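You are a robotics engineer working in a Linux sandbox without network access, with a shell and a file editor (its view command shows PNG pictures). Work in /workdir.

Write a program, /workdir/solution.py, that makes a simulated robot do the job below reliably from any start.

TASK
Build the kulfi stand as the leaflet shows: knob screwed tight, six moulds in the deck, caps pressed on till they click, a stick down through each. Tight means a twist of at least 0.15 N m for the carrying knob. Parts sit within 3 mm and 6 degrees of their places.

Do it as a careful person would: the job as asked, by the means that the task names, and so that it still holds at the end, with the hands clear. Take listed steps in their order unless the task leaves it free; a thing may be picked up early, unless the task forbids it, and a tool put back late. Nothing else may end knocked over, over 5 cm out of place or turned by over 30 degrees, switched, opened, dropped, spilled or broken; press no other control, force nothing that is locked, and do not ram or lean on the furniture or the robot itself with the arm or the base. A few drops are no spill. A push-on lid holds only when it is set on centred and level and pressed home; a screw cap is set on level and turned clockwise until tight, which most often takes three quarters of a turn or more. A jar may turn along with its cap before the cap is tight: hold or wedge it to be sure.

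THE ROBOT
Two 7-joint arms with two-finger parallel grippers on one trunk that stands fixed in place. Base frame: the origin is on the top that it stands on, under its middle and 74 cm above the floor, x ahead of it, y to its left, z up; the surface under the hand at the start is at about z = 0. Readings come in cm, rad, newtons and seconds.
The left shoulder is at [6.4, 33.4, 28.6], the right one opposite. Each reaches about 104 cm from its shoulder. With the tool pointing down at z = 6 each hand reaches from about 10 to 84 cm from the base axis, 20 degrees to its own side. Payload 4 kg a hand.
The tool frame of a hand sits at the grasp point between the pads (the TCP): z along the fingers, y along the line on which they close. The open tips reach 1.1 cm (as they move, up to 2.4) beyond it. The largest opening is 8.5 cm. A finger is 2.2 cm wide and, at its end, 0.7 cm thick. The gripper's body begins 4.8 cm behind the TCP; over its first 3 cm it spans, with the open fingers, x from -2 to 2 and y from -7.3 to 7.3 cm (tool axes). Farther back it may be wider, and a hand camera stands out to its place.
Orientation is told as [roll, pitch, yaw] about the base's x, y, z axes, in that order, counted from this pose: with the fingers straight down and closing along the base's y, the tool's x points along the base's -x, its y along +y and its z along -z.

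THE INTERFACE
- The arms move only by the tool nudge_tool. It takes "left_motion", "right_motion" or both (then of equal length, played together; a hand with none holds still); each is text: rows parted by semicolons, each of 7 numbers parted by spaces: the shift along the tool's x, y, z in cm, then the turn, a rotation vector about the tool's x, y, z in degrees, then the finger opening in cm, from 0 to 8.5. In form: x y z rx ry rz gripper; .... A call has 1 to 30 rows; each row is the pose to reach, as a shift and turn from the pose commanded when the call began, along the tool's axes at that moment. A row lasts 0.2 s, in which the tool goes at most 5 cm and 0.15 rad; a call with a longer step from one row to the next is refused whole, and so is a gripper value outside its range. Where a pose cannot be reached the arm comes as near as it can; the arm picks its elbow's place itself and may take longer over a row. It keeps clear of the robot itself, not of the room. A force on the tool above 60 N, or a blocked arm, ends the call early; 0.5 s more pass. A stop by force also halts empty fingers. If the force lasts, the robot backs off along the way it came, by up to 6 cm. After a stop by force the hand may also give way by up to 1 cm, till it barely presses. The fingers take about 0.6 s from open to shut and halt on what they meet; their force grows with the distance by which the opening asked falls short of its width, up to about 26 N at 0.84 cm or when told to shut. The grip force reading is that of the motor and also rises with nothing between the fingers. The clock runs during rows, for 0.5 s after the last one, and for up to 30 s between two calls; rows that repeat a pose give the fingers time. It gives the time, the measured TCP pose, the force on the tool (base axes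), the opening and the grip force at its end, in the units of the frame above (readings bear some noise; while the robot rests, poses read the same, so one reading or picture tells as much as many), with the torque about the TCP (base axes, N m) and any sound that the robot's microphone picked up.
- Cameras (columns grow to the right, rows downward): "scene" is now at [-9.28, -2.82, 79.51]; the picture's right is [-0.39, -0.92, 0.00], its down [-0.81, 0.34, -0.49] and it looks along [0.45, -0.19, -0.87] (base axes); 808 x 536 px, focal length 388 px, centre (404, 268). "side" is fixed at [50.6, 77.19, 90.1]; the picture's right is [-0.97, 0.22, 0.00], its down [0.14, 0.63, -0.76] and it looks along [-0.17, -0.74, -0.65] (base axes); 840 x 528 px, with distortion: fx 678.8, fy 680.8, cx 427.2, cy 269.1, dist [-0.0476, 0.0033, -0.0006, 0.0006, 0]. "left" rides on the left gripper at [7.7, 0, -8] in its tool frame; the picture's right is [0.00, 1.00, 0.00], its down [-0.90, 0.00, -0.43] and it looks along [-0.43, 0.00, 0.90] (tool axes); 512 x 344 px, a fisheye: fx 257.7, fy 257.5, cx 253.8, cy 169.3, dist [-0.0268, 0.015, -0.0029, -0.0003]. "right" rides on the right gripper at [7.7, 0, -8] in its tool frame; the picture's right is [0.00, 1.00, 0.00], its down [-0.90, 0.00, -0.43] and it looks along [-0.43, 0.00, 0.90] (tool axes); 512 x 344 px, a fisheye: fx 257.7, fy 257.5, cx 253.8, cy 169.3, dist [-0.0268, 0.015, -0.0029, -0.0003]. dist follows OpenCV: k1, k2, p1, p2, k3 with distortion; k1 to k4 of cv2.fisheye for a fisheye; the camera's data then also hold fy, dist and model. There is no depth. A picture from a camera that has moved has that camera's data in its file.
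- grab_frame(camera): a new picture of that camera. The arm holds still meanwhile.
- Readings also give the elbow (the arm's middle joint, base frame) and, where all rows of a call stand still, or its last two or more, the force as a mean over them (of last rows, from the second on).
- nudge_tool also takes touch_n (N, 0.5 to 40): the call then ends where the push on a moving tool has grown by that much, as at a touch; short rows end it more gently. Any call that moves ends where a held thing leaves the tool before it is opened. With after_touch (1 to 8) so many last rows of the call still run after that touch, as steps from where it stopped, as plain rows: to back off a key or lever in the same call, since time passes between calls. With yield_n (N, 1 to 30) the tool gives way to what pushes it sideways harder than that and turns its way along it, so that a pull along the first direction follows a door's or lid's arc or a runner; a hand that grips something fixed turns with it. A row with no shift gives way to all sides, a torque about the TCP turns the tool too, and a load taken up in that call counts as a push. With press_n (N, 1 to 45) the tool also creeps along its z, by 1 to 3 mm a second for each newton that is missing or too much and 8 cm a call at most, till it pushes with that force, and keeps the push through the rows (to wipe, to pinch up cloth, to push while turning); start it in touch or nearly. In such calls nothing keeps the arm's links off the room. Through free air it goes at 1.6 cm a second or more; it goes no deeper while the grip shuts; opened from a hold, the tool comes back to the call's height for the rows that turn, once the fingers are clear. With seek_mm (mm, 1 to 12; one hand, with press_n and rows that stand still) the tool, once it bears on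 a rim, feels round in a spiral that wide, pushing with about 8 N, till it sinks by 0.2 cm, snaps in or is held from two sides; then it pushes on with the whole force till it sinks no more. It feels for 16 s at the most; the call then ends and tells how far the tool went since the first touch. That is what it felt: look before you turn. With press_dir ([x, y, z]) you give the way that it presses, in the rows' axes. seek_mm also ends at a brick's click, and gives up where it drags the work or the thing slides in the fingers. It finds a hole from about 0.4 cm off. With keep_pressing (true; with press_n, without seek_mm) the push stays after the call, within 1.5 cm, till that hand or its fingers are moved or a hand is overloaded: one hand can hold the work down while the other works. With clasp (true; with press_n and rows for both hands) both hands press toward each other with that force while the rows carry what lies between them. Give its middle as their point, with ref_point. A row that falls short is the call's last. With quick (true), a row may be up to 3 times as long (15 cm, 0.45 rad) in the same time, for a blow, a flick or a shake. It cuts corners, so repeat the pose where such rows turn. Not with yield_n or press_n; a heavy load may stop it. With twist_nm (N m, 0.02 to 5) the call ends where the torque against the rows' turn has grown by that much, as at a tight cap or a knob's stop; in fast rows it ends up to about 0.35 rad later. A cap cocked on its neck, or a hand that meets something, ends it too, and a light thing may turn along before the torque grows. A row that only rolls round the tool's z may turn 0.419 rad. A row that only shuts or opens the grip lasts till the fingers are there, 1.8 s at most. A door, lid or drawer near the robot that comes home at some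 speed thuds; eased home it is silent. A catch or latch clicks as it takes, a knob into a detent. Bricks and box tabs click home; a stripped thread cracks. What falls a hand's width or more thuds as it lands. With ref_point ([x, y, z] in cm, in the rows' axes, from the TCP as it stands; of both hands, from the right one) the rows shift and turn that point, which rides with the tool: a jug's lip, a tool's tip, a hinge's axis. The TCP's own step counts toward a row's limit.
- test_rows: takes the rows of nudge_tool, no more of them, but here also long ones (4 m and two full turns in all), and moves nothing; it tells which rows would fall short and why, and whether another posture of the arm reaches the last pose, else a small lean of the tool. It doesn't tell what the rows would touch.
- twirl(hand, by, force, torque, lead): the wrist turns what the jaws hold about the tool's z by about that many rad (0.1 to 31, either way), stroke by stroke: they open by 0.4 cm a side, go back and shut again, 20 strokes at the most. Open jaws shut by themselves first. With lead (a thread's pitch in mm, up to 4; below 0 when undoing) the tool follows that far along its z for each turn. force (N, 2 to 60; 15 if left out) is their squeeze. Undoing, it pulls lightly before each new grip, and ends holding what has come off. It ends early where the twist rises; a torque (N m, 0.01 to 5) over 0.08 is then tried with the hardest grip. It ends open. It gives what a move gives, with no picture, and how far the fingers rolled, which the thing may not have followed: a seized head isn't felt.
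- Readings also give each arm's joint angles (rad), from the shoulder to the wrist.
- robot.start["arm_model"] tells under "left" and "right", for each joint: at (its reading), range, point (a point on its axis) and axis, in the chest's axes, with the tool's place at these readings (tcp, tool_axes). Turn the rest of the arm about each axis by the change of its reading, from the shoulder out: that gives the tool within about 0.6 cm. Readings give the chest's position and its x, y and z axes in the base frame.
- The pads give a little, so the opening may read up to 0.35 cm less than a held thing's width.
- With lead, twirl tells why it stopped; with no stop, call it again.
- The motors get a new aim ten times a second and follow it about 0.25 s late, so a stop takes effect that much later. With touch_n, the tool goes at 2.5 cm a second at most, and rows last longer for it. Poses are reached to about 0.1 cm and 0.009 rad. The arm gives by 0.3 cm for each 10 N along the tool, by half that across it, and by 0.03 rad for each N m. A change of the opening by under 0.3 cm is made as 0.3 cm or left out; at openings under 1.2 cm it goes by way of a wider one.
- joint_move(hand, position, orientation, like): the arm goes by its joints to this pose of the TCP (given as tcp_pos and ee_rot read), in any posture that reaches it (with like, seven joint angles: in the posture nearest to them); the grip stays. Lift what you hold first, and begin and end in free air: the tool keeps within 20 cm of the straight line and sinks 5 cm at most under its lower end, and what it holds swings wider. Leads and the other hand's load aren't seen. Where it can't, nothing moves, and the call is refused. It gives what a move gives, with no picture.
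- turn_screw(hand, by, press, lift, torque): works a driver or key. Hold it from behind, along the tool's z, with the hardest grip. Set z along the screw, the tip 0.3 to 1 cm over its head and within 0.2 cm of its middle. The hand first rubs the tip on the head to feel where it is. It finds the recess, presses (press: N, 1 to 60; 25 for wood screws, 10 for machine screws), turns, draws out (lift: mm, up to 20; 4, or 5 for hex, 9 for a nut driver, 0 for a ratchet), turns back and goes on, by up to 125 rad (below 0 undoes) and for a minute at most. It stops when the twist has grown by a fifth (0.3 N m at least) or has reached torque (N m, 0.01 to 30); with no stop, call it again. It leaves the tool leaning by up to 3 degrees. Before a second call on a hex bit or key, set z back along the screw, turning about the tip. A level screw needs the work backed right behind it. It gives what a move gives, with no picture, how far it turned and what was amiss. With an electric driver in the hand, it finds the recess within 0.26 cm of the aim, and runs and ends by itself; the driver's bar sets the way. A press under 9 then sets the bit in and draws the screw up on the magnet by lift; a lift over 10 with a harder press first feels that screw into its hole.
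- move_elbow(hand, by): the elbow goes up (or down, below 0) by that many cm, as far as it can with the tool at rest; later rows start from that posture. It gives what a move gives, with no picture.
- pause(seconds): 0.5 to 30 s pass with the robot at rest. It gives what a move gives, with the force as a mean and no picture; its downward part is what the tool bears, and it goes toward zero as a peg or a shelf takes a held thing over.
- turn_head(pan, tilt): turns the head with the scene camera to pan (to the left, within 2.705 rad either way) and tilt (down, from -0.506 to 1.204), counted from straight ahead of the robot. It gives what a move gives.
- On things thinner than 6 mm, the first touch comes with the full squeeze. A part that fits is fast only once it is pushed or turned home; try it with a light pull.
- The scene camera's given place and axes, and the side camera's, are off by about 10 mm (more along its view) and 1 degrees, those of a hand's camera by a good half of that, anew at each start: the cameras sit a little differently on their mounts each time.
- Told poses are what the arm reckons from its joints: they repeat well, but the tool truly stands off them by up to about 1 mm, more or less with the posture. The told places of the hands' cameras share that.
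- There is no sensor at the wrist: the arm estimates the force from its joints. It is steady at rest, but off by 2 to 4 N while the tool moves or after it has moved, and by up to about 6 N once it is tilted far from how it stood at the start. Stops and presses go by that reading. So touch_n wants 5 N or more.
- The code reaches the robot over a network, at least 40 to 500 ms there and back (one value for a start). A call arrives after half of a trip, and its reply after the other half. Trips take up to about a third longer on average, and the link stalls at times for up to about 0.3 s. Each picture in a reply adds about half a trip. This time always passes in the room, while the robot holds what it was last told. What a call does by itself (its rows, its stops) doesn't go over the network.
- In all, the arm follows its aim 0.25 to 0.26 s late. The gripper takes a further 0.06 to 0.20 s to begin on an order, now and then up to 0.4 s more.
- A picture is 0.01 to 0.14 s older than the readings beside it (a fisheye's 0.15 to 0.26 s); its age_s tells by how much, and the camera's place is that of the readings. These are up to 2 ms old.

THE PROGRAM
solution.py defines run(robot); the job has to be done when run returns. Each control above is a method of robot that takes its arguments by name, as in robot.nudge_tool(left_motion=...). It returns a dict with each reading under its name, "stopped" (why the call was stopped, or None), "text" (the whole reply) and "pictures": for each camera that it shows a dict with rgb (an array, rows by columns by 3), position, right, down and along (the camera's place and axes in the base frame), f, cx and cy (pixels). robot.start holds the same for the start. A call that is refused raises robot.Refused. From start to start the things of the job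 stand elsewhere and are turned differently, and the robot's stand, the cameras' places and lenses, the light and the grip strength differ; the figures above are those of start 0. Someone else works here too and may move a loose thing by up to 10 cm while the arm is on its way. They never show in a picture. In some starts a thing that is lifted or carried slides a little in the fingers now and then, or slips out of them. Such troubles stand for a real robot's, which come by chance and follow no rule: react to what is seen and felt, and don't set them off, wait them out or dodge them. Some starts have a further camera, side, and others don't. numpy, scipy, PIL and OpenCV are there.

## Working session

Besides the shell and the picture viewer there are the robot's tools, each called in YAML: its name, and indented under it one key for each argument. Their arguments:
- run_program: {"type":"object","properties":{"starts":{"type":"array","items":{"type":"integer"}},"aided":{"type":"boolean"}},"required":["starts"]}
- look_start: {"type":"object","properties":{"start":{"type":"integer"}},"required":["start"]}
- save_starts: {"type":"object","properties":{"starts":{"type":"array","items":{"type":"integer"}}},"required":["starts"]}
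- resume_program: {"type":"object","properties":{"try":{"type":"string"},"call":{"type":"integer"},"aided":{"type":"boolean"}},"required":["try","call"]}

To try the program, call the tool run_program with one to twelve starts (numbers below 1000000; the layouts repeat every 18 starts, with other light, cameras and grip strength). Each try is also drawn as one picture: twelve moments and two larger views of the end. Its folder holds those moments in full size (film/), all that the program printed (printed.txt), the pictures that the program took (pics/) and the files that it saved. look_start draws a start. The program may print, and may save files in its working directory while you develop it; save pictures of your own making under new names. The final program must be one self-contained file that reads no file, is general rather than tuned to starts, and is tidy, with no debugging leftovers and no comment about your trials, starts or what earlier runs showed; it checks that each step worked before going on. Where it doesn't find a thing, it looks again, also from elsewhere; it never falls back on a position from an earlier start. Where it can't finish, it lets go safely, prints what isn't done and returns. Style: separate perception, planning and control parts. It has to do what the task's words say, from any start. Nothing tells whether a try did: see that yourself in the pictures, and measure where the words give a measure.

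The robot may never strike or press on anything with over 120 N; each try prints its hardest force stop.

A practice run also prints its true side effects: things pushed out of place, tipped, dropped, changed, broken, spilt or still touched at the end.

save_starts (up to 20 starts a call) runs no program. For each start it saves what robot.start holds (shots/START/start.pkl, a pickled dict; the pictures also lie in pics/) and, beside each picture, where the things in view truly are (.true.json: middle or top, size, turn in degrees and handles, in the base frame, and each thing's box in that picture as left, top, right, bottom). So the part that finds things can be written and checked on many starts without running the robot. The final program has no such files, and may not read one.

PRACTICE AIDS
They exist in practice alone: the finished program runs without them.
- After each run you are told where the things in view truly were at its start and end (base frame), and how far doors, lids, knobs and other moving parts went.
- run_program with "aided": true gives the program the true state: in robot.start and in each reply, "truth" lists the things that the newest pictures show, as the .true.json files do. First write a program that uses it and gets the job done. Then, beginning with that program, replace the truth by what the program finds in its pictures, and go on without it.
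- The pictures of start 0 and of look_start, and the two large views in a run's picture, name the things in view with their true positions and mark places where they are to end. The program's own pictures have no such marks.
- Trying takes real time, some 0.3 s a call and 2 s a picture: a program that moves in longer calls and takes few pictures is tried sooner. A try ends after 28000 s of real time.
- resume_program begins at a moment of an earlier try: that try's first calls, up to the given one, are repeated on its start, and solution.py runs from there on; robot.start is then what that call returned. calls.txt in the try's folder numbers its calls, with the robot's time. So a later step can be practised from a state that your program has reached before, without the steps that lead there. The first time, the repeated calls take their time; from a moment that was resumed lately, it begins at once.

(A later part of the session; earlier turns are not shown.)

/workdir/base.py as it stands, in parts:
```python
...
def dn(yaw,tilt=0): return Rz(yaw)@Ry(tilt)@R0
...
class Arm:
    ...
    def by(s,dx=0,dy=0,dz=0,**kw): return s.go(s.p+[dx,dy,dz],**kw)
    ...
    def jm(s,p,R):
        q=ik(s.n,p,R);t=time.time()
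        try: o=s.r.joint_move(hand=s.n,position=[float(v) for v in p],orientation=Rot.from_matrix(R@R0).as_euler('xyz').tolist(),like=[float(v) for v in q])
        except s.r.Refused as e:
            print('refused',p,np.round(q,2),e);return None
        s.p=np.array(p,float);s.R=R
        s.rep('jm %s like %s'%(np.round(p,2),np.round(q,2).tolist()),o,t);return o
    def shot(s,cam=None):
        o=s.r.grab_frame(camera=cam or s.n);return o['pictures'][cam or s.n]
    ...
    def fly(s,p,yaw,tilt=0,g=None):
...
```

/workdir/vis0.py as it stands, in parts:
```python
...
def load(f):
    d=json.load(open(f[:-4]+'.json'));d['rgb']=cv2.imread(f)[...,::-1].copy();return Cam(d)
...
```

View /workdir/v/a.png

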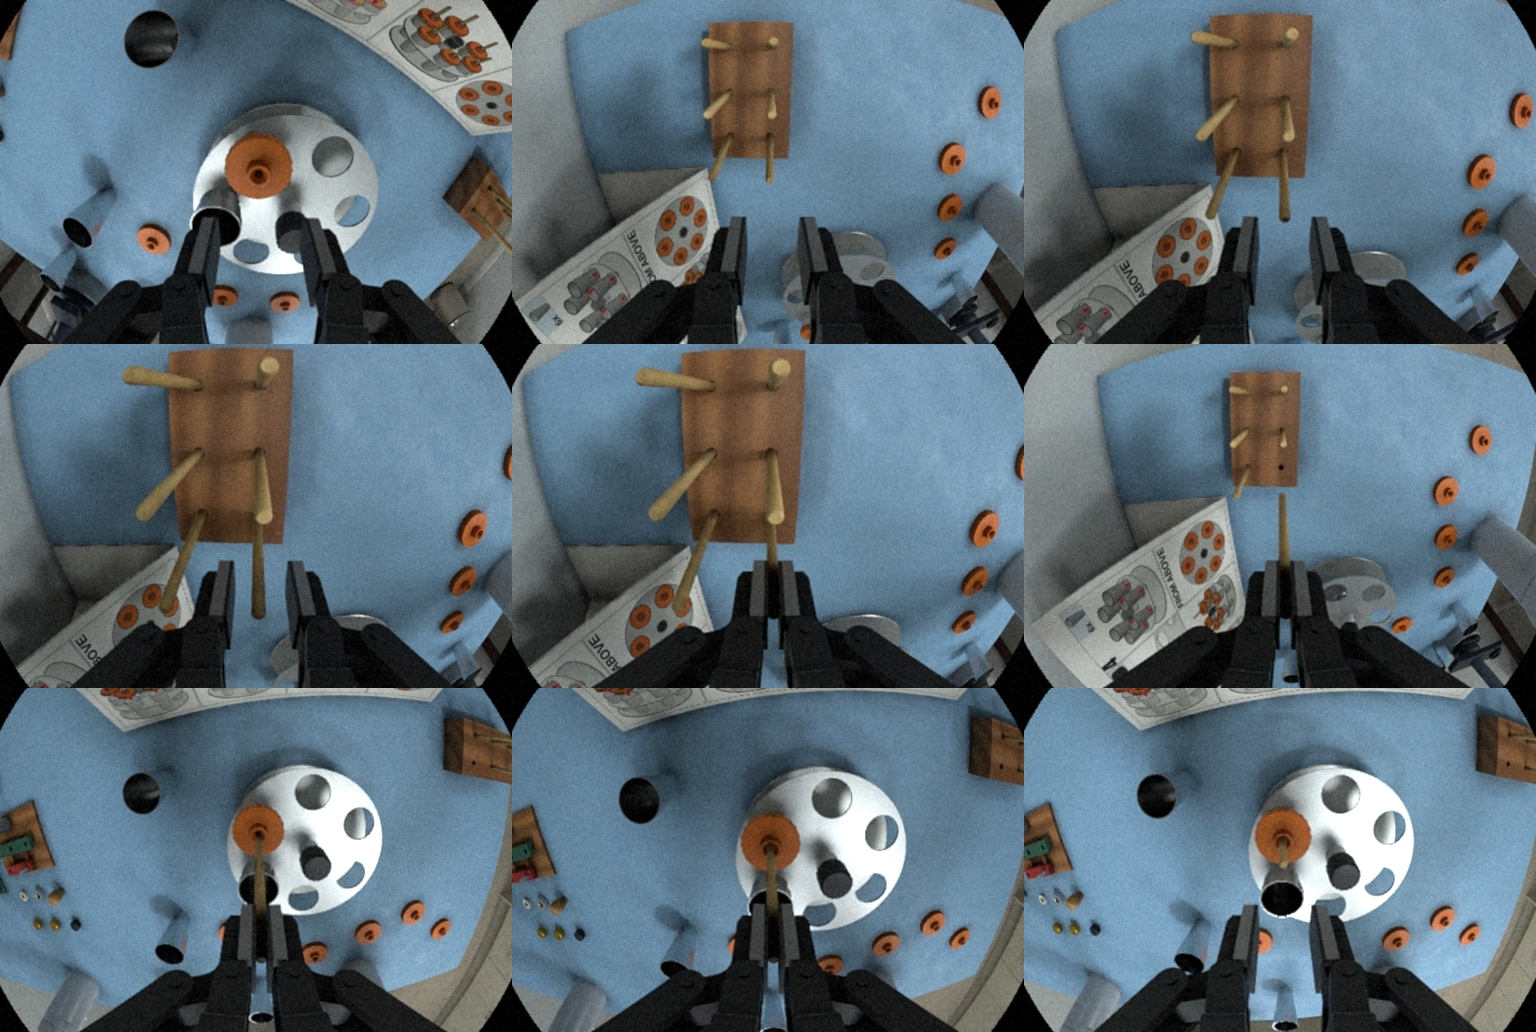

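```bash
mkdir -p /workdir/src && cd /workdir && cat runs/010_start0/pics/250_right.json && tail -5 runs/010_start0/printed.txt | cut -c1-100; python - <<'EOF'
import pickle
d=pickle.load(open('shots/3/start.pkl','rb'))
print({k:(v if k not in('pictures','arm_model','text') else '..') for k,v in d.items()})
print({k:v for k,v in d['pictures']['right'].items() if k!='rgb'})
print(d['arm_model'])
EOF
cat > e3.py <<'EOF'
def run(robot):
    L=Arm(robot,'left');A=Arm(robot,'right')
    def pose(arm,az,r,z,tw):
        s=1 if arm.n=='right' else -1
        a=np.radians(az)*s
        return [6+r*np.cos(a),-33*s+r*np.sin(a),z],a+s*tw+np.pi
    for arm in (L,A):
        if arm.p[2]<36: arm.by(dz=36-arm.p[2])
        p,y=pose(arm,-75,36,34,0);arm.jm(p,dn(y))
    A.shot('scene')
    for arm in (A,L):
        arm.shot()
        for v in ((-42,48,32,0),(-35,36,26,1.4),(-5,44,32,0),(8,32,26,-1.4),(35,48,32,0),(42,36,26,1.4),(58,32,30,0)):
            arm.fly(*pose(arm,*v));arm.shot()
        arm.fly(*pose(arm,-75,36,34,0))
EOF
cat base.py e3.py > solution.py
```

```text
{"position": [46.47, -56.6, 29.86], "right": [-0.997, 0.0767, -0.0069], "down": [0.0662, 0.8988, 0.4333], "along": [0.0394, 0.4315, -0.9013], "f": 257.7, "cx": 253.8, "cy": 169.3, "fy": 257.5, "dist": [-0.0268, 0.015, -0.0029, -0.0003], "model": "fisheye", "age_s": 0.21}     T bamboo stick [41.9, -17.7, 7.7] 1 [1.0, 14.5]
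r go [ 41.94 -17.68  14.15] g2.5  -> [41.94, -17.67, 14.17] [-0.002, 0.009, 2.995] F [0.1, -1.4, 0.4
r go [ 41.94 -17.68  18.15] g2.5  -> [41.84, -17.69, 17.57] [-0.005, 0.002, 2.995] F [0.0, 0.0, -0.1
r go [ 41.84 -17.69  22.57] g2.5  -> [41.78, -17.72, 22.58] [-0.005, 0.002, 2.993] F [-0.1, 0.6, 0.5
     T bamboo stick [41.8, -17.7, 7.8] 0 [1.0, 14.5]
{'stopped': None, 'text': '..', 'time': 0.0, 'left_tcp_pos': [45.68, -4.97, 37.33], 'left_ee_rot': [-0.002, 0.0, 0.0], 'left_force': [0.0, 0.0, 0.0], 'left_moment': [0.0, 0.0, 0.0], 'left_width': 8.52, 'left_grasp_force': 0.1, 'left_joint angles': [0.784, 0.602, 0.054, 0.808, -0.031, 1.731, 2.398], 'left_elbow': [23.29, 16.49, 63.2], 'right_tcp_pos': [44.8, -43.77, 35.18], 'right_ee_rot': [-0.002, 0.003, -0.004], 'right_force': [0.0, 0.0, 0.0], 'right_moment': [0.0, 0.0, 0.0], 'right_width': 8.52, 'right_grasp_force': 0.0, 'right_joint angles': [0.476, 0.298, 1.028, 1.489, -0.251, 1.497, -2.594], 'right_elbow': [17.89, -27.79, 68.59], 'chest position': [0.01, 0.0, 28.58], 'chest axes': [[1.0, 0.0, 0.0], [0.0, 1.0, 0.0], [0.0, 0.0, 1.0]], 'head pan, tilt': [-0.183, 1.136], 'pictures': '..', 'arm_model': '..'}
{'position': array([ 37.16, -43.74,  43.15]), 'right': array([ 0.0011,  1.    , -0.0029]), 'down': array([9.040e-01, 3.000e-04, 4.275e-01]), 'along': array([ 0.4275, -0.0031, -0.904 ]), 'f': 257.7, 'cx': 253.8, 'cy': 169.3, 'fy': 257.5, 'dist': array([-0.0268,  0.015 , -0.0029, -0.0003]), 'model': 'fisheye', 'age_s': 0.213}
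{'left': {'at': [0.78295, 0.60231, 0.05428, 0.80756, -0.03194, 1.73189, 2.39808], 'range': [[-3.05433, 3.05433], [-2.19911, 2.19911], [-3.05433, 3.05433], [0.03491, 2.53073], [-3.05433, 3.05433], [-2.04204, 2.04204], [-3.05433, 3.05433]], 'point': [[6.0, 33.0, -12.83], [6.38, 33.38, 0.0], [15.28, 25.43, 17.34], [23.3, 16.55, 34.66], [38.02, 2.16, 37.99], [45.7, -4.93, 39.69], [45.69, -4.96, 22.95]], 'axis': [[0.0, 0.0, -1.0], [0.7053, 0.7089, 0.0], [0.4016, -0.3996, 0.824], [0.6726, 0.7394, 0.0307], [0.7267, -0.6678, 0.1609], [0.6767, 0.7362, -0.0008], [-0.0002, -0.0009, -1.0]], 'slides': [False, False, False, False, False, False, False], 'tcp': [45.68, -4.97, 8.74], 'tool_axes': [[-1.0, -0.0001, 0.0002], [-0.0001, 1.0, -0.0009], [-0.0002, -0.0009, -1.0]]}, 'right': {'at': [0.47595, 0.29915, 1.028, 1.48946, -0.25185, 1.49837, -2.59391], 'range': [[-3.05433, 3.05433], [-2.19911, 2.19911], [-3.05433, 3.05433], [0.03491, 2.53073], [-3.05433, 3.05433], [-2.04204, 2.04204], [-3.05433, 3.05433]], 'point': [[6.0, -33.0, -12.83], [6.25, -33.48, 0.0], [12.05, -31.2, 20.11], [17.88, -27.83, 40.05], [35.9, -38.18, 38.34], [44.9, -43.7, 37.56], [44.85, -43.73, 20.81]], 'axis': [[0.0, 0.0, 1.0], [-0.4582, 0.8889, 0.0], [-0.262, -0.1351, -0.9556], [0.4907, 0.834, -0.2524], [-0.8495, 0.5223, 0.0741], [0.5235, 0.852, -0.0041], [0.0036, 0.0026, 1.0]], 'slides': [False, False, False, False, False, False, False], 'tcp': [44.8, -43.77, 6.61], 'tool_axes': [[-1.0, 0.0032, 0.0036], [0.0032, 1.0, -0.0026], [-0.0036, -0.0026, -1.0]]}}
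```

run_program:
  starts: [1,2,3,4,5,6,7,8,9,10,11,12]

```text
start 1: the program ran to its end; ended at 69 s after 38 calls; force stops 0; side effects: none; picture: runs/011_start1/film.png
truly, at the start (base frame, cm): kulfi stand base middle [34.9, -19.8, 4.4], turned -89.0 degrees; six-hole deck middle [45.3, 6.9, 1.1], turned -91.0 degrees; kulfi mould middle [9.7, -12.1, 4.3], turned 161.0 degrees; bamboo stick middle [39.4, -38.8, 7.4], turned 96.0 degrees; kulfi mould middle [48.5, -12.6, 4.3], turned 166.0 degrees; bamboo stick middle [39.8, -43.2, 7.4], turned 96.0 degrees; kulfi mould middle [29.6, 5.4, 4.3], turned -44.0 degrees; bamboo stick middle [40.2, -47.7, 7.4], turned 96.0 degrees; kulfi mould middle [27.8, -4.0, 4.3], turned 117.0 degrees; bamboo stick middle [43.3, -38.4, 7.4], turned 96.0 degrees; kulfi mould middle [28.5, -36.4, 4.3], turned -134.0 degrees; bamboo stick middle [43.8, -42.8, 7.4], turned 96.0 degrees; kulfi mould middle [10.9, -1.9, 4.3], turned -61.0 degrees; bamboo stick middle [44.2, -47.3, 7.4], turned 96.0 degrees; carrying knob middle [12.4, -42.6, 1.4], turned 106.0 degrees; mould cap middle [50.9, -31.3, 1.0], turned 93.0 degrees
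truly, at the end (base frame, cm): kulfi stand base middle [34.9, -19.8, 4.4], turned -89.0 degrees; six-hole deck middle [45.3, 6.9, 1.1], turned -91.0 degrees; kulfi mould middle [9.7, -12.1, 4.3], turned 161.0 degrees; bamboo stick middle [39.4, -38.8, 7.4], turned 96.0 degrees; kulfi mould middle [48.5, -12.6, 4.3], turned 166.0 degrees; bamboo stick middle [39.8, -43.2, 7.4], turned 96.0 degrees; kulfi mould middle [29.6, 5.4, 4.3], turned -44.0 degrees; bamboo stick middle [40.2, -47.7, 7.4], turned 96.0 degrees; kulfi mould middle [27.8, -4.0, 4.3], turned 117.0 degrees; bamboo stick middle [43.3, -38.4, 7.4], turned 96.0 degrees; kulfi mould middle [28.5, -36.4, 4.3], turned -134.0 degrees; bamboo stick middle [43.8, -42.8, 7.4], turned 96.0 degrees; kulfi mould middle [10.9, -1.9, 4.3], turned -61.0 degrees; bamboo stick middle [44.2, -47.3, 7.4], turned 96.0 degrees; carrying knob middle [12.4, -42.6, 1.4], turned 106.0 degrees; mould cap middle [50.9, -31.3, 1.0], turned 93.0 degrees
> [45.3, -5.42, 32.05] [0.003, -0.005, -2.529] F [-1.4, -0.8, -0.9] M [0.03, -0.09, 0.14] w 8.52 0.0 q [0.4, 0.44, -0.34, 1.28, 0.14, 1.45, -0.12] t 29.9 
r fly [32.75 -8.91 26.  ] -> [32.75, -8.93, 25.94] [0.003, 0.0, -1.005] F [-1.3, -0.7, 0.6] M [-0.1, -0.22, 0.2] w 8.52 0.1 q [0.17, 0.24, -0.69, 1.81, 0.17, 1.15, 1.22] t 32.8 
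r fly [22.96 -5.86 30.  ] -> [22.95, -5.92, 29.95] [0.003, 0.005, -2.129] F [1.1, 0.1, -0.7] M [0.13, 0.02, 0.09] w 8.52 0.0 q [0.42, 0.08, -0.63, 1.82, 0.05, 1.25, -0.05] t 35.3 
r fly [ 19.03 -66.36  33.81] -> [19.13, -66.37, 33.81] [-0.003, -0.002, 1.944] F [0.0, -0.7, 0.3] M [0.1, -0.26, 0.04] w 8.52 0.2 q [-0.78, 0.12, 0.48, 1.64, -0.06, 1.4, 0.07] t 40.8 
r fly [ 15.32 -67.77  34.  ] -> [15.38, -67.73, 34.04] [-0.002, -0.004, 1.834] F [-0.2, 0.2, 0.0] M [-0.02, -0.08, -0.02] w 8.52 0.0 q [-0.85, 0.12, 0.54, 1.64, -0.06, 1.4, 0.08] t 41.8 
l fly [41.67 65.12 32.  ] -> [41.59, 65.14, 32.05] [0.0, -0.002, -2.408] F [-0.3, 1.2, -0.6] M [-0.04, 0.06, -0.01] w 8.52 0.1 q [-0.84, 0.42, -0.17, 1.29, 0.07, 1.44, -0.05] t 44.8 
l fly [35.49 53.65 26.  ] -> [35.51, 53.72, 26.0] [-0.002, -0.002, 2.354] F [-0.1, 1.1, 0.2] M [-0.13, 0.02, 0.01] w 8.52 0.1 q [-1.03, 0.21, -0.5, 1.81, 0.11, 1.15, 1.28] t 48.5 
l fly [49.83 36.83 32.  ] -> [49.78, 36.95, 32.08] [0.0, -0.002, -3.056] F [-0.2, 1.4, -0.6] M [-0.21, 0.01, 0.1] w 8.52 0.1 q [-0.1, 0.32, -0.01, 1.43, 0.0, 1.4, 0.0] t 51.4 
l fly [37.69 28.55 26.  ] -> [37.72, 28.58, 25.92] [0.0, 0.004, -1.883] F [-1.5, 1.3, -0.8] M [-0.22, -0.14, -0.04] w 8.52 0.2 q [0.18, 0.09, 0.05, 1.93, -0.0, 1.12, -1.39] t 54.7 
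l fly [45.32  5.47 32.  ] -> [45.4, 5.42, 32.01] [0.0, -0.002, 2.529] F [1.0, 0.3, -0.7] M [-0.07, 0.18, -0.05] w 8.52 0.1 q [0.4, 0.44, -0.34, 1.28, 0.14, 1.45, -0.11] t 58.2 
l fly [32.75  8.91 26.  ] -> [32.76, 8.91, 25.99] [-0.002, -0.002, 1.009] F [-1.0, 0.6, 1.1] M [-0.05, -0.03, 0.03] w 8.52 0.0 q [0.16, 0.24, -0.7, 1.8, 0.17, 1.16, 1.22] t 61.1 
l fly [22.96  5.86 30.  ] -> [22.99, 5.85, 30.04] [-0.004, -0.003, 2.128] F [0.8, 0.9, 0.2] M [-0.01, 0.17, -0.06] w 8.52 0.0 q [0.42, 0.08, -0.63, 1.81, 0.05, 1.26, -0.06] t 63.7 
l fly [19.03 66.36 33.81] -> [19.02, 66.37, 33.74] [0.002, -0.002, -1.943] F [-0.4, 0.8, 0.5] M [-0.05, 0.03, -0.03] w 8.52 0.1 q [-0.78, 0.12, 0.48, 1.65, -0.06, 1.39, 0.07] t 68.6 
l fly [15.32 67.77 34.  ] -> [15.33, 67.7, 33.98] [0.0, -0.002, -1.831] F [0.6, -0.1, 0.1] M [0.03, 0.12, 0.0] w 8.52 0.0 q [-0.85, 0.12, 0.54, 1.64, -0.06, 1.4, 0.08] t 69.4

start 2: the program ran to its end; ended at 71 s after 39 calls; force stops 0; side effects: none; picture: runs/011_start2/film.png
truly, at the start (base frame, cm): kulfi stand base middle [42.0, 0.9, 4.4], turned -1.0 degrees; six-hole deck middle [41.6, 33.4, 1.1], turned 94.0 degrees; kulfi mould middle [13.8, 8.1, 4.3], turned 149.0 degrees; bamboo stick middle [42.4, -17.7, 7.4], turned 92.0 degrees; kulfi mould middle [10.1, 22.1, 4.3], turned 158.0 degrees; bamboo stick middle [42.6, -22.2, 7.4], turned 92.0 degrees; kulfi mould middle [24.0, 38.3, 4.3], turned -9.0 degrees; bamboo stick middle [42.8, -26.7, 7.4], turned 92.0 degrees; kulfi mould middle [36.3, 18.6, 4.3], turned 132.0 degrees; bamboo stick middle [46.4, -17.5, 7.4], turned 92.0 degrees; kulfi mould middle [27.1, 7.6, 4.3], turned -106.0 degrees; bamboo stick middle [46.6, -22.0, 7.4], turned 92.0 degrees; kulfi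 mould middle [25.5, 14.7, 4.3], turned 85.0 degrees; bamboo stick middle [46.8, -26.5, 7.4], turned 92.0 degrees; carrying knob middle [31.1, -12.4, 1.4], turned 66.0 degrees; mould cap middle [25.7, -29.0, 1.0], turned 113.0 degrees
truly, at the end (base frame, cm): kulfi stand base middle [42.0, 0.9, 4.4], turned -1.0 degrees; six-hole deck middle [41.6, 33.4, 1.1], turned 94.0 degrees; kulfi mould middle [13.8, 8.1, 4.3], turned 149.0 degrees; bamboo stick middle [42.4, -17.7, 7.4], turned 92.0 degrees; kulfi mould middle [10.1, 22.1, 4.3], turned 158.0 degrees; bamboo stick middle [42.6, -22.2, 7.4], turned 92.0 degrees; kulfi mould middle [24.0, 38.3, 4.3], turned -9.0 degrees; bamboo stick middle [42.8, -26.7, 7.4], turned 92.0 degrees; kulfi mould middle [36.3, 18.6, 4.3], turned 132.0 degrees; bamboo stick middle [46.4, -17.5, 7.4], turned 92.0 degrees; kulfi mould middle [27.1, 7.6, 4.3], turned -106.0 degrees; bamboo stick middle [46.6, -22.0, 7.4], turned 92.0 degrees; kulfi mould middle [25.5, 14.7, 4.3], turned 85.0 degrees; bamboo stick middle [46.8, -26.5, 7.4], turned 92.0 degrees; carrying knob middle [31.1, -12.4, 1.4], turned 66.0 degrees; mould cap middle [25.7, -29.0, 1.0], turned 113.0 degrees
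2.  ] -> [45.31, -5.46, 31.94] [0.0, -0.002, -2.532] F [0.5, 2.4, 0.3] M [-0.37, 0.13, -0.12] w 8.53 0.0 q [0.4, 0.44, -0.34, 1.28, 0.14, 1.44, -0.12] t 32.0 
r fly [32.75 -8.91 26.  ] -> [32.73, -8.88, 26.03] [0.002, -0.003, -1.006] F [0.5, 2.2, 0.2] M [-0.24, 0.16, 0.02] w 8.53 0.0 q [0.17, 0.24, -0.7, 1.8, 0.17, 1.16, 1.22] t 34.9 
r fly [22.96 -5.86 30.  ] -> [22.92, -5.92, 29.96] [0.004, 0.0, -2.135] F [-0.4, 0.8, 0.9] M [-0.02, -0.01, -0.23] w 8.53 0.0 q [0.42, 0.08, -0.63, 1.82, 0.05, 1.26, -0.06] t 37.4 
r fly [ 19.03 -66.36  33.81] -> [19.15, -66.34, 33.82] [0.003, 0.002, 1.941] F [-0.9, 1.0, 2.7] M [-0.25, -0.12, -0.07] w 8.53 0.0 q [-0.78, 0.11, 0.48, 1.65, -0.05, 1.39, 0.06] t 42.8 
r fly [ 15.32 -67.77  34.  ] -> [15.45, -67.73, 34.03] [-0.003, 0.002, 1.834] F [0.7, 1.6, 3.2] M [-0.28, 0.12, -0.13] w 8.53 0.0 q [-0.85, 0.12, 0.53, 1.64, -0.06, 1.4, 0.08] t 43.7 
l fly [41.67 65.12 32.  ] -> [41.58, 65.18, 31.99] [0.0, 0.0, -2.409] F [0.6, 0.8, -0.7] M [-0.21, 0.11, 0.02] w 8.53 0.1 q [-0.85, 0.42, -0.18, 1.29, 0.07, 1.44, -0.06] t 46.8 
l fly [35.49 53.65 26.  ] -> [35.53, 53.71, 25.99] [-0.002, -0.004, 2.352] F [1.4, 1.5, 0.3] M [-0.24, 0.15, 0.01] w 8.53 0.1 q [-1.04, 0.22, -0.52, 1.81, 0.12, 1.15, 1.27] t 50.4 
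l fly [49.83 36.83 32.  ] -> [49.83, 36.93, 32.03] [-0.002, -0.002, -3.056] F [0.8, 0.3, -0.2] M [-0.15, 0.19, 0.0] w 8.53 0.1 q [-0.1, 0.32, -0.01, 1.43, 0.0, 1.4, 0.0] t 53.3 
l fly [37.69 28.55 26.  ] -> [37.69, 28.54, 26.0] [-0.004, 0.002, -1.881] F [1.1, 0.6, -0.8] M [-0.04, 0.12, 0.0] w 8.53 0.0 q [0.19, 0.09, 0.05, 1.93, -0.0, 1.13, -1.39] t 56.6 
l fly [45.32  5.47 32.  ] -> [45.32, 5.47, 31.91] [-0.002, -0.002, 2.531] F [0.2, -0.8, -0.8] M [0.11, 0.07, 0.03] w 8.53 0.2 q [0.4, 0.44, -0.34, 1.28, 0.14, 1.44, -0.12] t 60.1 
l fly [32.75  8.91 26.  ] -> [32.76, 8.93, 25.98] [-0.003, 0.0, 1.009] F [0.9, 0.2, -1.1] M [0.02, 0.18, 0.03] w 8.53 0.1 q [0.17, 0.24, -0.69, 1.81, 0.17, 1.15, 1.22] t 63.0 
l fly [22.96  5.86 30.  ] -> [22.95, 5.84, 29.96] [-0.004, 0.005, 2.131] F [1.5, 0.9, 0.1] M [-0.07, 0.29, 0.12] w 8.53 0.1 q [0.42, 0.08, -0.63, 1.82, 0.05, 1.25, -0.06] t 65.4 
l fly [19.03 66.36 33.81] -> [18.9, 66.37, 33.77] [0.007, -0.003, -1.941] F [0.8, -0.1, -0.1] M [0.09, 0.18, 0.04] w 8.53 0.1 q [-0.79, 0.12, 0.48, 1.65, -0.06, 1.4, 0.08] t 70.1 
l fly [15.32 67.77 34.  ] -> [15.33, 67.71, 34.02] [0.003, -0.004, -1.833] F [0.8, -0.8, -0.6] M [0.31, 0.14, 0.11] w 8.53 0.0 q [-0.85, 0.12, 0.54, 1.64, -0.07, 1.4, 0.08] t 70.8

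start 3: the program ran to its end; ended at 77 s after 38 calls; force stops 0; side effects: none; picture: runs/011_start3/film.png
truly, at the start (base frame, cm): kulfi stand base middle [37.4, -17.7, 4.4], turned -88.0 degrees; six-hole deck middle [45.3, 12.2, 1.1], turned -91.0 degrees; kulfi mould middle [24.6, 21.0, 4.3], turned -4.0 degrees; bamboo stick middle [44.8, -32.9, 7.4], turned 82.0 degrees; kulfi mould middle [11.5, -4.5, 4.3], turned 37.0 degrees; bamboo stick middle [44.1, -37.4, 7.4], turned 82.0 degrees; kulfi mould middle [3.5, 8.1, 4.3], turned 88.0 degrees; bamboo stick middle [43.5, -41.8, 7.4], turned 82.0 degrees; kulfi mould middle [21.5, 0.6, 4.3], turned -179.0 degrees; bamboo stick middle [48.7, -33.5, 7.4], turned 82.0 degrees; kulfi mould middle [23.0, 7.5, 4.3], turned 133.0 degrees; bamboo stick middle [48.1, -37.9, 7.4], turned 82.0 degrees; kulfi mould middle [42.6, -1.9, 4.3], turned 132.0 degrees; bamboo stick middle [47.5, -42.4, 7.4], turned 82.0 degrees; carrying knob middle [49.6, -2.6, 1.4], turned -16.0 degrees; mould cap middle [18.4, -34.3, 1.0], turned -34.0 degrees
truly, at the end (base frame, cm): kulfi stand base middle [37.4, -17.7, 4.4], turned -88.0 degrees; six-hole deck middle [45.3, 12.2, 1.1], turned -91.0 degrees; kulfi mould middle [24.6, 21.0, 4.3], turned -4.0 degrees; bamboo stick middle [44.8, -32.9, 7.4], turned 82.0 degrees; kulfi mould middle [11.5, -4.5, 4.3], turned 37.0 degrees; bamboo stick middle [44.1, -37.4, 7.4], turned 82.0 degrees; kulfi mould middle [3.5, 8.1, 4.3], turned 88.0 degrees; bamboo stick middle [43.5, -41.8, 7.4], turned 82.0 degrees; kulfi mould middle [21.5, 0.6, 4.3], turned -179.0 degrees; bamboo stick middle [48.7, -33.5, 7.4], turned 82.0 degrees; kulfi mould middle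 [23.0, 7.5, 4.3], turned 133.0 degrees; bamboo stick middle [48.1, -37.9, 7.4], turned 82.0 degrees; kulfi mould middle [42.6, -1.9, 4.3], turned 132.0 degrees; bamboo stick middle [47.5, -42.4, 7.4], turned 82.0 degrees; carrying knob middle [49.6, -2.6, 1.4], turned -16.0 degrees; mould cap middle [18.4, -34.3, 1.0], turned -34.0 degrees
-> [45.34, -5.5, 31.93] [0.002, -0.005, -2.527] F [-1.0, 1.5, -0.7] M [-0.17, -0.07, -0.1] w 8.52 0.2 q [0.4, 0.44, -0.35, 1.28, 0.15, 1.45, -0.12] t 34.2 
r fly [32.75 -8.91 26.  ] -> [32.77, -8.88, 26.03] [0.002, 0.0, -1.005] F [0.7, 1.3, -2.9] M [-0.02, 0.1, -0.01] w 8.52 0.1 q [0.16, 0.24, -0.7, 1.8, 0.17, 1.16, 1.22] t 37.5 
r fly [22.96 -5.86 30.  ] -> [22.95, -5.87, 30.03] [0.004, 0.002, -2.126] F [-1.1, 0.7, -2.0] M [-0.03, -0.11, -0.15] w 8.52 0.0 q [0.42, 0.08, -0.64, 1.82, 0.05, 1.26, -0.05] t 40.4 
r fly [ 19.03 -66.36  33.81] -> [19.02, -66.4, 33.78] [-0.007, -0.002, 1.941] F [0.8, 1.3, -1.6] M [-0.06, 0.16, -0.09] w 8.52 0.0 q [-0.79, 0.12, 0.48, 1.65, -0.06, 1.4, 0.08] t 45.4 
r fly [ 15.32 -67.77  34.  ] -> [15.3, -67.79, 34.01] [-0.002, -0.002, 1.828] F [0.4, 1.9, -0.9] M [-0.13, 0.14, -0.11] w 8.52 0.0 q [-0.85, 0.12, 0.53, 1.64, -0.06, 1.4, 0.08] t 46.3 
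l fly [41.67 65.12 32.  ] -> [41.54, 65.18, 31.99] [0.0, -0.002, -2.408] F [-1.0, -2.3, 0.7] M [0.29, -0.24, -0.02] w 8.52 0.1 q [-0.85, 0.42, -0.18, 1.29, 0.07, 1.44, -0.06] t 49.8 
l fly [35.49 53.65 26.  ] -> [35.54, 53.59, 25.97] [0.0, -0.002, 2.356] F [-0.1, -1.6, 0.1] M [0.06, -0.15, 0.13] w 8.52 0.1 q [-1.03, 0.22, -0.51, 1.81, 0.12, 1.15, 1.27] t 53.8 
l fly [49.83 36.83 32.  ] -> [49.84, 36.93, 32.06] [0.002, -0.002, -3.053] F [0.4, -0.9, -0.2] M [0.09, 0.03, -0.03] w 8.52 0.0 q [-0.1, 0.32, -0.01, 1.43, 0.0, 1.4, 0.0] t 57.0 
l fly [37.69 28.55 26.  ] -> [37.67, 28.58, 26.1] [0.004, 0.003, -1.881] F [0.4, -1.5, -0.1] M [0.14, 0.14, -0.01] w 8.52 0.1 q [0.18, 0.08, 0.05, 1.93, -0.0, 1.12, -1.39] t 59.9 
l fly [45.32  5.47 32.  ] -> [45.32, 5.52, 32.01] [-0.002, -0.005, 2.533] F [1.7, -0.2, -0.1] M [0.0, 0.29, 0.02] w 8.52 0.1 q [0.4, 0.44, -0.34, 1.28, 0.14, 1.45, -0.12] t 63.8 
l fly [32.75  8.91 26.  ] -> [32.75, 8.89, 25.95] [0.0, -0.006, 1.012] F [-0.9, -3.4, 0.1] M [0.38, -0.12, -0.05] w 8.52 0.0 q [0.17, 0.24, -0.69, 1.8, 0.17, 1.16, 1.21] t 67.8 
l fly [22.96  5.86 30.  ] -> [22.96, 5.87, 29.99] [-0.001, -0.003, 2.128] F [0.8, -2.0, 1.2] M [0.2, 0.03, 0.01] w 8.52 0.1 q [0.43, 0.08, -0.62, 1.82, 0.05, 1.26, -0.05] t 70.6 
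l fly [19.03 66.36 33.81] -> [18.91, 66.38, 33.78] [0.004, 0.0, -1.943] F [0.1, -2.7, 0.6] M [0.33, -0.1, 0.06] w 8.52 0.1 q [-0.78, 0.11, 0.49, 1.65, -0.06, 1.39, 0.08] t 75.7 
l fly [15.32 67.77 34.  ] -> [15.37, 67.8, 33.96] [0.0, -0.004, -1.834] F [0.3, -1.1, 0.0] M [0.23, -0.08, 0.04] w 8.52 0.1 q [-0.84, 0.12, 0.54, 1.64, -0.06, 1.4, 0.08] t 76.6

start 4: the program ran to its end; ended at 74 s after 38 calls; force stops 0; side effects: none; picture: runs/011_start4/film.png
truly, at the start (base frame, cm): kulfi stand base middle [41.7, -30.2, 4.4], turned 166.0 degrees; six-hole deck middle [47.7, 1.3, 1.1], turned -92.0 degrees; kulfi mould middle [26.1, -17.3, 4.3], turned -158.0 degrees; bamboo stick middle [43.3, -45.6, 7.4], turned 92.0 degrees; kulfi mould middle [26.4, -26.3, 4.3], turned -97.0 degrees; bamboo stick middle [43.5, -50.1, 7.4], turned 92.0 degrees; kulfi mould middle [16.5, -13.7, 4.3], turned 152.0 degrees; bamboo stick middle [43.6, -54.6, 7.4], turned 92.0 degrees; kulfi mould middle [26.4, 7.9, 4.3], turned 44.0 degrees; bamboo stick middle [47.3, -45.5, 7.4], turned 92.0 degrees; kulfi mould middle [26.1, -5.1, 4.3], turned -60.0 degrees; bamboo stick middle [47.5, -50.0, 7.4], turned 92.0 degrees; kulfi mould middle [10.9, 0.0, 4.3], turned -112.0 degrees; bamboo stick middle [47.6, -54.5, 7.4], turned 92.0 degrees; carrying knob middle [25.8, -32.6, 1.4], turned 5.0 degrees; mould cap middle [27.0, -50.9, 1.0], turned -116.0 degrees
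truly, at the end (base frame, cm): kulfi stand base middle [41.7, -30.2, 4.4], turned 166.0 degrees; six-hole deck middle [47.7, 1.3, 1.1], turned -92.0 degrees; kulfi mould middle [26.1, -17.3, 4.3], turned -158.0 degrees; bamboo stick middle [43.3, -45.6, 7.4], turned 92.0 degrees; kulfi mould middle [26.4, -26.3, 4.3], turned -97.0 degrees; bamboo stick middle [43.5, -50.1, 7.4], turned 92.0 degrees; kulfi mould middle [16.5, -13.7, 4.3], turned 152.0 degrees; bamboo stick middle [43.6, -54.6, 7.4], turned 92.0 degrees; kulfi mould middle [26.4, 7.9, 4.3], turned 44.0 degrees; bamboo stick middle [47.3, -45.5, 7.4], turned 92.0 degrees; kulfi mould middle [26.1, -5.1, 4.3], turned -60.0 degrees; bamboo stick middle [47.5, -50.0, 7.4], turned 92.0 degrees; kulfi mould middle [10.9, 0.0, 4.3], turned -112.0 degrees; bamboo stick middle [47.6, -54.5, 7.4], turned 92.0 degrees; carrying knob middle [25.8, -32.6, 1.4], turned 5.0 degrees; mould cap middle [27.0, -50.9, 1.0], turned -116.0 degrees
34, -5.46, 31.98] [0.002, -0.005, -2.527] F [-0.8, -0.2, -0.2] M [-0.01, -0.11, -0.03] w 8.53 0.0 q [0.4, 0.44, -0.34, 1.28, 0.14, 1.45, -0.11] t 33.2 
r fly [32.75 -8.91 26.  ] -> [32.78, -8.94, 26.03] [0.005, -0.003, -1.007] F [-0.6, 0.5, -0.8] M [0.05, 0.05, -0.03] w 8.53 0.0 q [0.17, 0.24, -0.69, 1.81, 0.17, 1.15, 1.22] t 36.4 
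r fly [22.96 -5.86 30.  ] -> [23.02, -5.87, 30.06] [0.003, 0.001, -2.131] F [0.4, -0.8, -0.4] M [0.16, 0.1, -0.08] w 8.53 0.1 q [0.42, 0.08, -0.63, 1.82, 0.05, 1.26, -0.06] t 39.2 
r fly [ 19.03 -66.36  33.81] -> [18.96, -66.36, 33.81] [-0.005, 0.002, 1.943] F [0.4, -1.0, -1.0] M [0.11, 0.25, 0.01] w 8.53 0.0 q [-0.78, 0.11, 0.48, 1.65, -0.06, 1.39, 0.08] t 44.2 
r fly [ 15.32 -67.77  34.  ] -> [15.34, -67.79, 33.93] [-0.002, 0.003, 1.832] F [-0.9, 0.7, -1.2] M [-0.1, -0.01, -0.11] w 8.53 0.2 q [-0.84, 0.12, 0.54, 1.64, -0.06, 1.4, 0.08] t 45.1 
l fly [41.67 65.12 32.  ] -> [41.6, 65.24, 32.07] [0.0, -0.002, -2.407] F [0.5, 0.1, -1.8] M [0.03, 0.17, 0.15] w 8.53 0.0 q [-0.84, 0.42, -0.17, 1.28, 0.07, 1.44, -0.06] t 48.5 
l fly [35.49 53.65 26.  ] -> [35.58, 53.67, 26.06] [0.002, -0.002, 2.356] F [-0.3, 0.2, -1.0] M [0.05, 0.24, 0.07] w 8.53 0.1 q [-1.03, 0.22, -0.51, 1.8, 0.12, 1.15, 1.27] t 52.4 
l fly [49.83 36.83 32.  ] -> [49.81, 36.77, 31.95] [-0.003, -0.003, -3.056] F [-0.3, -0.3, -1.5] M [0.02, 0.08, 0.0] w 8.53 0.1 q [-0.09, 0.32, -0.01, 1.44, 0.0, 1.39, -0.0] t 54.9 
l fly [37.69 28.55 26.  ] -> [37.69, 28.5, 26.06] [0.003, 0.004, -1.885] F [0.7, -0.3, -0.8] M [0.28, 0.17, 0.2] w 8.53 0.1 q [0.19, 0.08, 0.05, 1.93, -0.0, 1.12, -1.39] t 57.6 
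l fly [45.32  5.47 32.  ] -> [45.32, 5.43, 31.96] [0.0, -0.003, 2.529] F [-0.3, 0.7, -0.5] M [-0.07, -0.06, 0.0] w 8.53 0.0 q [0.4, 0.44, -0.34, 1.28, 0.14, 1.45, -0.11] t 61.6 
l fly [32.75  8.91 26.  ] -> [32.75, 8.93, 25.98] [-0.002, -0.004, 1.009] F [0.3, 0.3, -1.1] M [-0.01, 0.09, -0.1] w 8.53 0.0 q [0.17, 0.24, -0.69, 1.81, 0.17, 1.15, 1.22] t 64.8 
l fly [22.96  5.86 30.  ] -> [22.94, 5.93, 30.05] [0.002, 0.0, 2.131] F [0.5, -1.1, -1.5] M [0.31, -0.04, 0.13] w 8.53 0.1 q [0.42, 0.08, -0.62, 1.82, 0.04, 1.26, -0.05] t 67.6 
l fly [19.03 66.36 33.81] -> [19.03, 66.35, 33.82] [0.0, -0.002, -1.943] F [0.3, 0.9, -0.6] M [0.01, 0.08, 0.02] w 8.53 0.1 q [-0.78, 0.12, 0.48, 1.65, -0.06, 1.4, 0.07] t 72.8 
l fly [15.32 67.77 34.  ] -> [15.35, 67.77, 34.02] [-0.002, -0.002, -1.834] F [0.9, -0.2, -0.5] M [0.21, 0.2, 0.12] w 8.53 0.1 q [-0.84, 0.12, 0.54, 1.64, -0.06, 1.4, 0.08] t 73.7

start 5: the program ran to its end; ended at 75 s after 38 calls; force stops 0; side effects: none; picture: runs/011_start5/film.png
truly, at the start (base frame, cm): kulfi stand base middle [39.5, -41.4, 4.4], turned 173.0 degrees; six-hole deck middle [45.5, -7.4, 1.1], turned -93.0 degrees; kulfi mould middle [34.9, -23.0, 4.3], turned -85.0 degrees; bamboo stick middle [42.9, -57.5, 7.4], turned 84.0 degrees; kulfi mould middle [15.2, -6.4, 4.3], turned 51.0 degrees; bamboo stick middle [42.4, -62.0, 7.4], turned 84.0 degrees; kulfi mould middle [24.8, -24.8, 4.3], turned -130.0 degrees; bamboo stick middle [42.0, -66.4, 7.4], turned 84.0 degrees; kulfi mould middle [29.2, -9.0, 4.3], turned 89.0 degrees; bamboo stick middle [46.9, -57.9, 7.4], turned 84.0 degrees; kulfi mould middle [21.5, -34.4, 4.3], turned -21.0 degrees; bamboo stick middle [46.4, -62.4, 7.4], turned 84.0 degrees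; kulfi mould middle [12.6, -20.7, 4.3], turned -29.0 degrees; bamboo stick middle [45.9, -66.8, 7.4], turned 84.0 degrees; carrying knob middle [51.5, -75.8, 1.4], turned -154.0 degrees; mould cap middle [24.6, -75.2, 1.0], turned 0.0 degrees
truly, at the end (base frame, cm): kulfi stand base middle [39.5, -41.4, 4.4], turned 173.0 degrees; six-hole deck middle [45.5, -7.4, 1.1], turned -93.0 degrees; kulfi mould middle [34.9, -23.0, 4.3], turned -85.0 degrees; bamboo stick middle [42.9, -57.5, 7.4], turned 84.0 degrees; kulfi mould middle [15.2, -6.4, 4.3], turned 51.0 degrees; bamboo stick middle [42.4, -62.0, 7.4], turned 84.0 degrees; kulfi mould middle [24.8, -24.8, 4.3], turned -130.0 degrees; bamboo stick middle [42.0, -66.4, 7.4], turned 84.0 degrees; kulfi mould middle [29.2, -9.0, 4.3], turned 89.0 degrees; bamboo stick middle [46.9, -57.9, 7.4], turned 84.0 degrees; kulfi mould middle [21.5, -34.4, 4.3], turned -21.0 degrees; bamboo stick middle [46.4, -62.4, 7.4], turned 84.0 degrees; kulfi mould middle [12.6, -20.7, 4.3], turned -29.0 degrees; bamboo stick middle [45.9, -66.8, 7.4], turned 84.0 degrees; carrying knob middle [51.5, -75.8, 1.4], turned -154.0 degrees; mould cap middle [24.6, -75.2, 1.0], turned 0.0 degrees
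32.  ] -> [45.34, -5.52, 31.98] [0.002, -0.005, -2.531] F [2.9, -0.9, -0.1] M [0.09, 0.43, -0.09] w 8.52 0.0 q [0.4, 0.44, -0.34, 1.28, 0.15, 1.45, -0.12] t 34.3 
r fly [32.75 -8.91 26.  ] -> [32.74, -8.95, 26.01] [0.002, 0.002, -1.004] F [1.6, 0.2, 0.9] M [0.0, 0.39, 0.0] w 8.52 0.0 q [0.16, 0.24, -0.7, 1.81, 0.17, 1.15, 1.23] t 37.5 
r fly [22.96 -5.86 30.  ] -> [22.98, -5.88, 30.02] [0.005, 0.003, -2.129] F [2.3, 0.2, -0.1] M [-0.06, 0.35, -0.16] w 8.52 0.0 q [0.42, 0.08, -0.63, 1.82, 0.05, 1.26, -0.06] t 40.4 
r fly [ 19.03 -66.36  33.81] -> [19.03, -66.35, 33.85] [0.0, 0.002, 1.941] F [1.1, -0.7, 0.3] M [0.07, 0.14, 0.03] w 8.52 0.0 q [-0.78, 0.11, 0.48, 1.65, -0.05, 1.39, 0.07] t 45.7 
r fly [ 15.32 -67.77  34.  ] -> [15.29, -67.8, 34.01] [0.001, 0.002, 1.833] F [1.3, 1.2, 1.0] M [-0.1, 0.14, 0.05] w 8.52 0.1 q [-0.85, 0.12, 0.53, 1.64, -0.06, 1.4, 0.08] t 46.7 
l fly [41.67 65.12 32.  ] -> [41.72, 65.03, 31.94] [-0.005, 0.0, -2.412] F [-1.0, -0.4, -1.3] M [-0.24, -0.07, 0.05] w 8.52 0.0 q [-0.85, 0.42, -0.2, 1.29, 0.08, 1.44, -0.07] t 49.4 
l fly [35.49 53.65 26.  ] -> [35.52, 53.61, 25.96] [-0.005, 0.0, 2.347] F [-0.2, 1.0, 0.6] M [-0.23, 0.09, 0.07] w 8.52 0.0 q [-1.02, 0.21, -0.49, 1.81, 0.11, 1.14, 1.29] t 52.6 
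l fly [49.83 36.83 32.  ] -> [49.8, 36.81, 31.97] [-0.002, -0.003, -3.055] F [-1.6, 1.4, 0.1] M [-0.3, 0.0, -0.05] w 8.52 0.0 q [-0.1, 0.32, -0.01, 1.43, 0.0, 1.4, -0.0] t 55.2 
l fly [37.69 28.55 26.  ] -> [37.68, 28.49, 25.98] [0.0, 0.002, -1.88] F [-0.5, -0.1, -1.1] M [0.04, 0.0, -0.14] w 8.52 0.0 q [0.18, 0.09, 0.05, 1.93, -0.0, 1.12, -1.4] t 58.2 
l fly [45.32  5.47 32.  ] -> [45.28, 5.45, 31.98] [-0.005, -0.003, 2.527] F [-1.2, -0.3, 1.4] M [-0.14, -0.01, -0.17] w 8.52 0.1 q [0.4, 0.44, -0.34, 1.28, 0.15, 1.45, -0.12] t 62.1 
l fly [32.75  8.91 26.  ] -> [32.76, 8.97, 26.0] [-0.004, 0.0, 1.007] F [0.6, -0.6, -0.2] M [0.01, 0.18, -0.01] w 8.52 0.0 q [0.16, 0.24, -0.69, 1.81, 0.17, 1.15, 1.23] t 65.6 
l fly [22.96  5.86 30.  ] -> [22.97, 5.89, 30.0] [-0.004, 0.002, 2.128] F [1.2, -0.9, -2.0] M [0.12, 0.18, -0.13] w 8.52 0.0 q [0.42, 0.08, -0.63, 1.82, 0.05, 1.26, -0.05] t 68.6 
l fly [19.03 66.36 33.81] -> [19.01, 66.42, 33.84] [0.002, 0.002, -1.941] F [-0.1, 0.0, 0.3] M [-0.01, 0.09, -0.02] w 8.52 0.1 q [-0.78, 0.11, 0.48, 1.65, -0.05, 1.39, 0.07] t 73.9 
l fly [15.32 67.77 34.  ] -> [15.3, 67.8, 33.99] [-0.002, 0.002, -1.829] F [0.3, -0.7, -0.1] M [-0.01, 0.01, 0.06] w 8.52 0.1 q [-0.84, 0.12, 0.54, 1.64, -0.06, 1.4, 0.08] t 74.8

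start 6: the program ran to its end; ended at 72 s after 39 calls; force stops 0; side effects: none; picture: runs/011_start6/film.png
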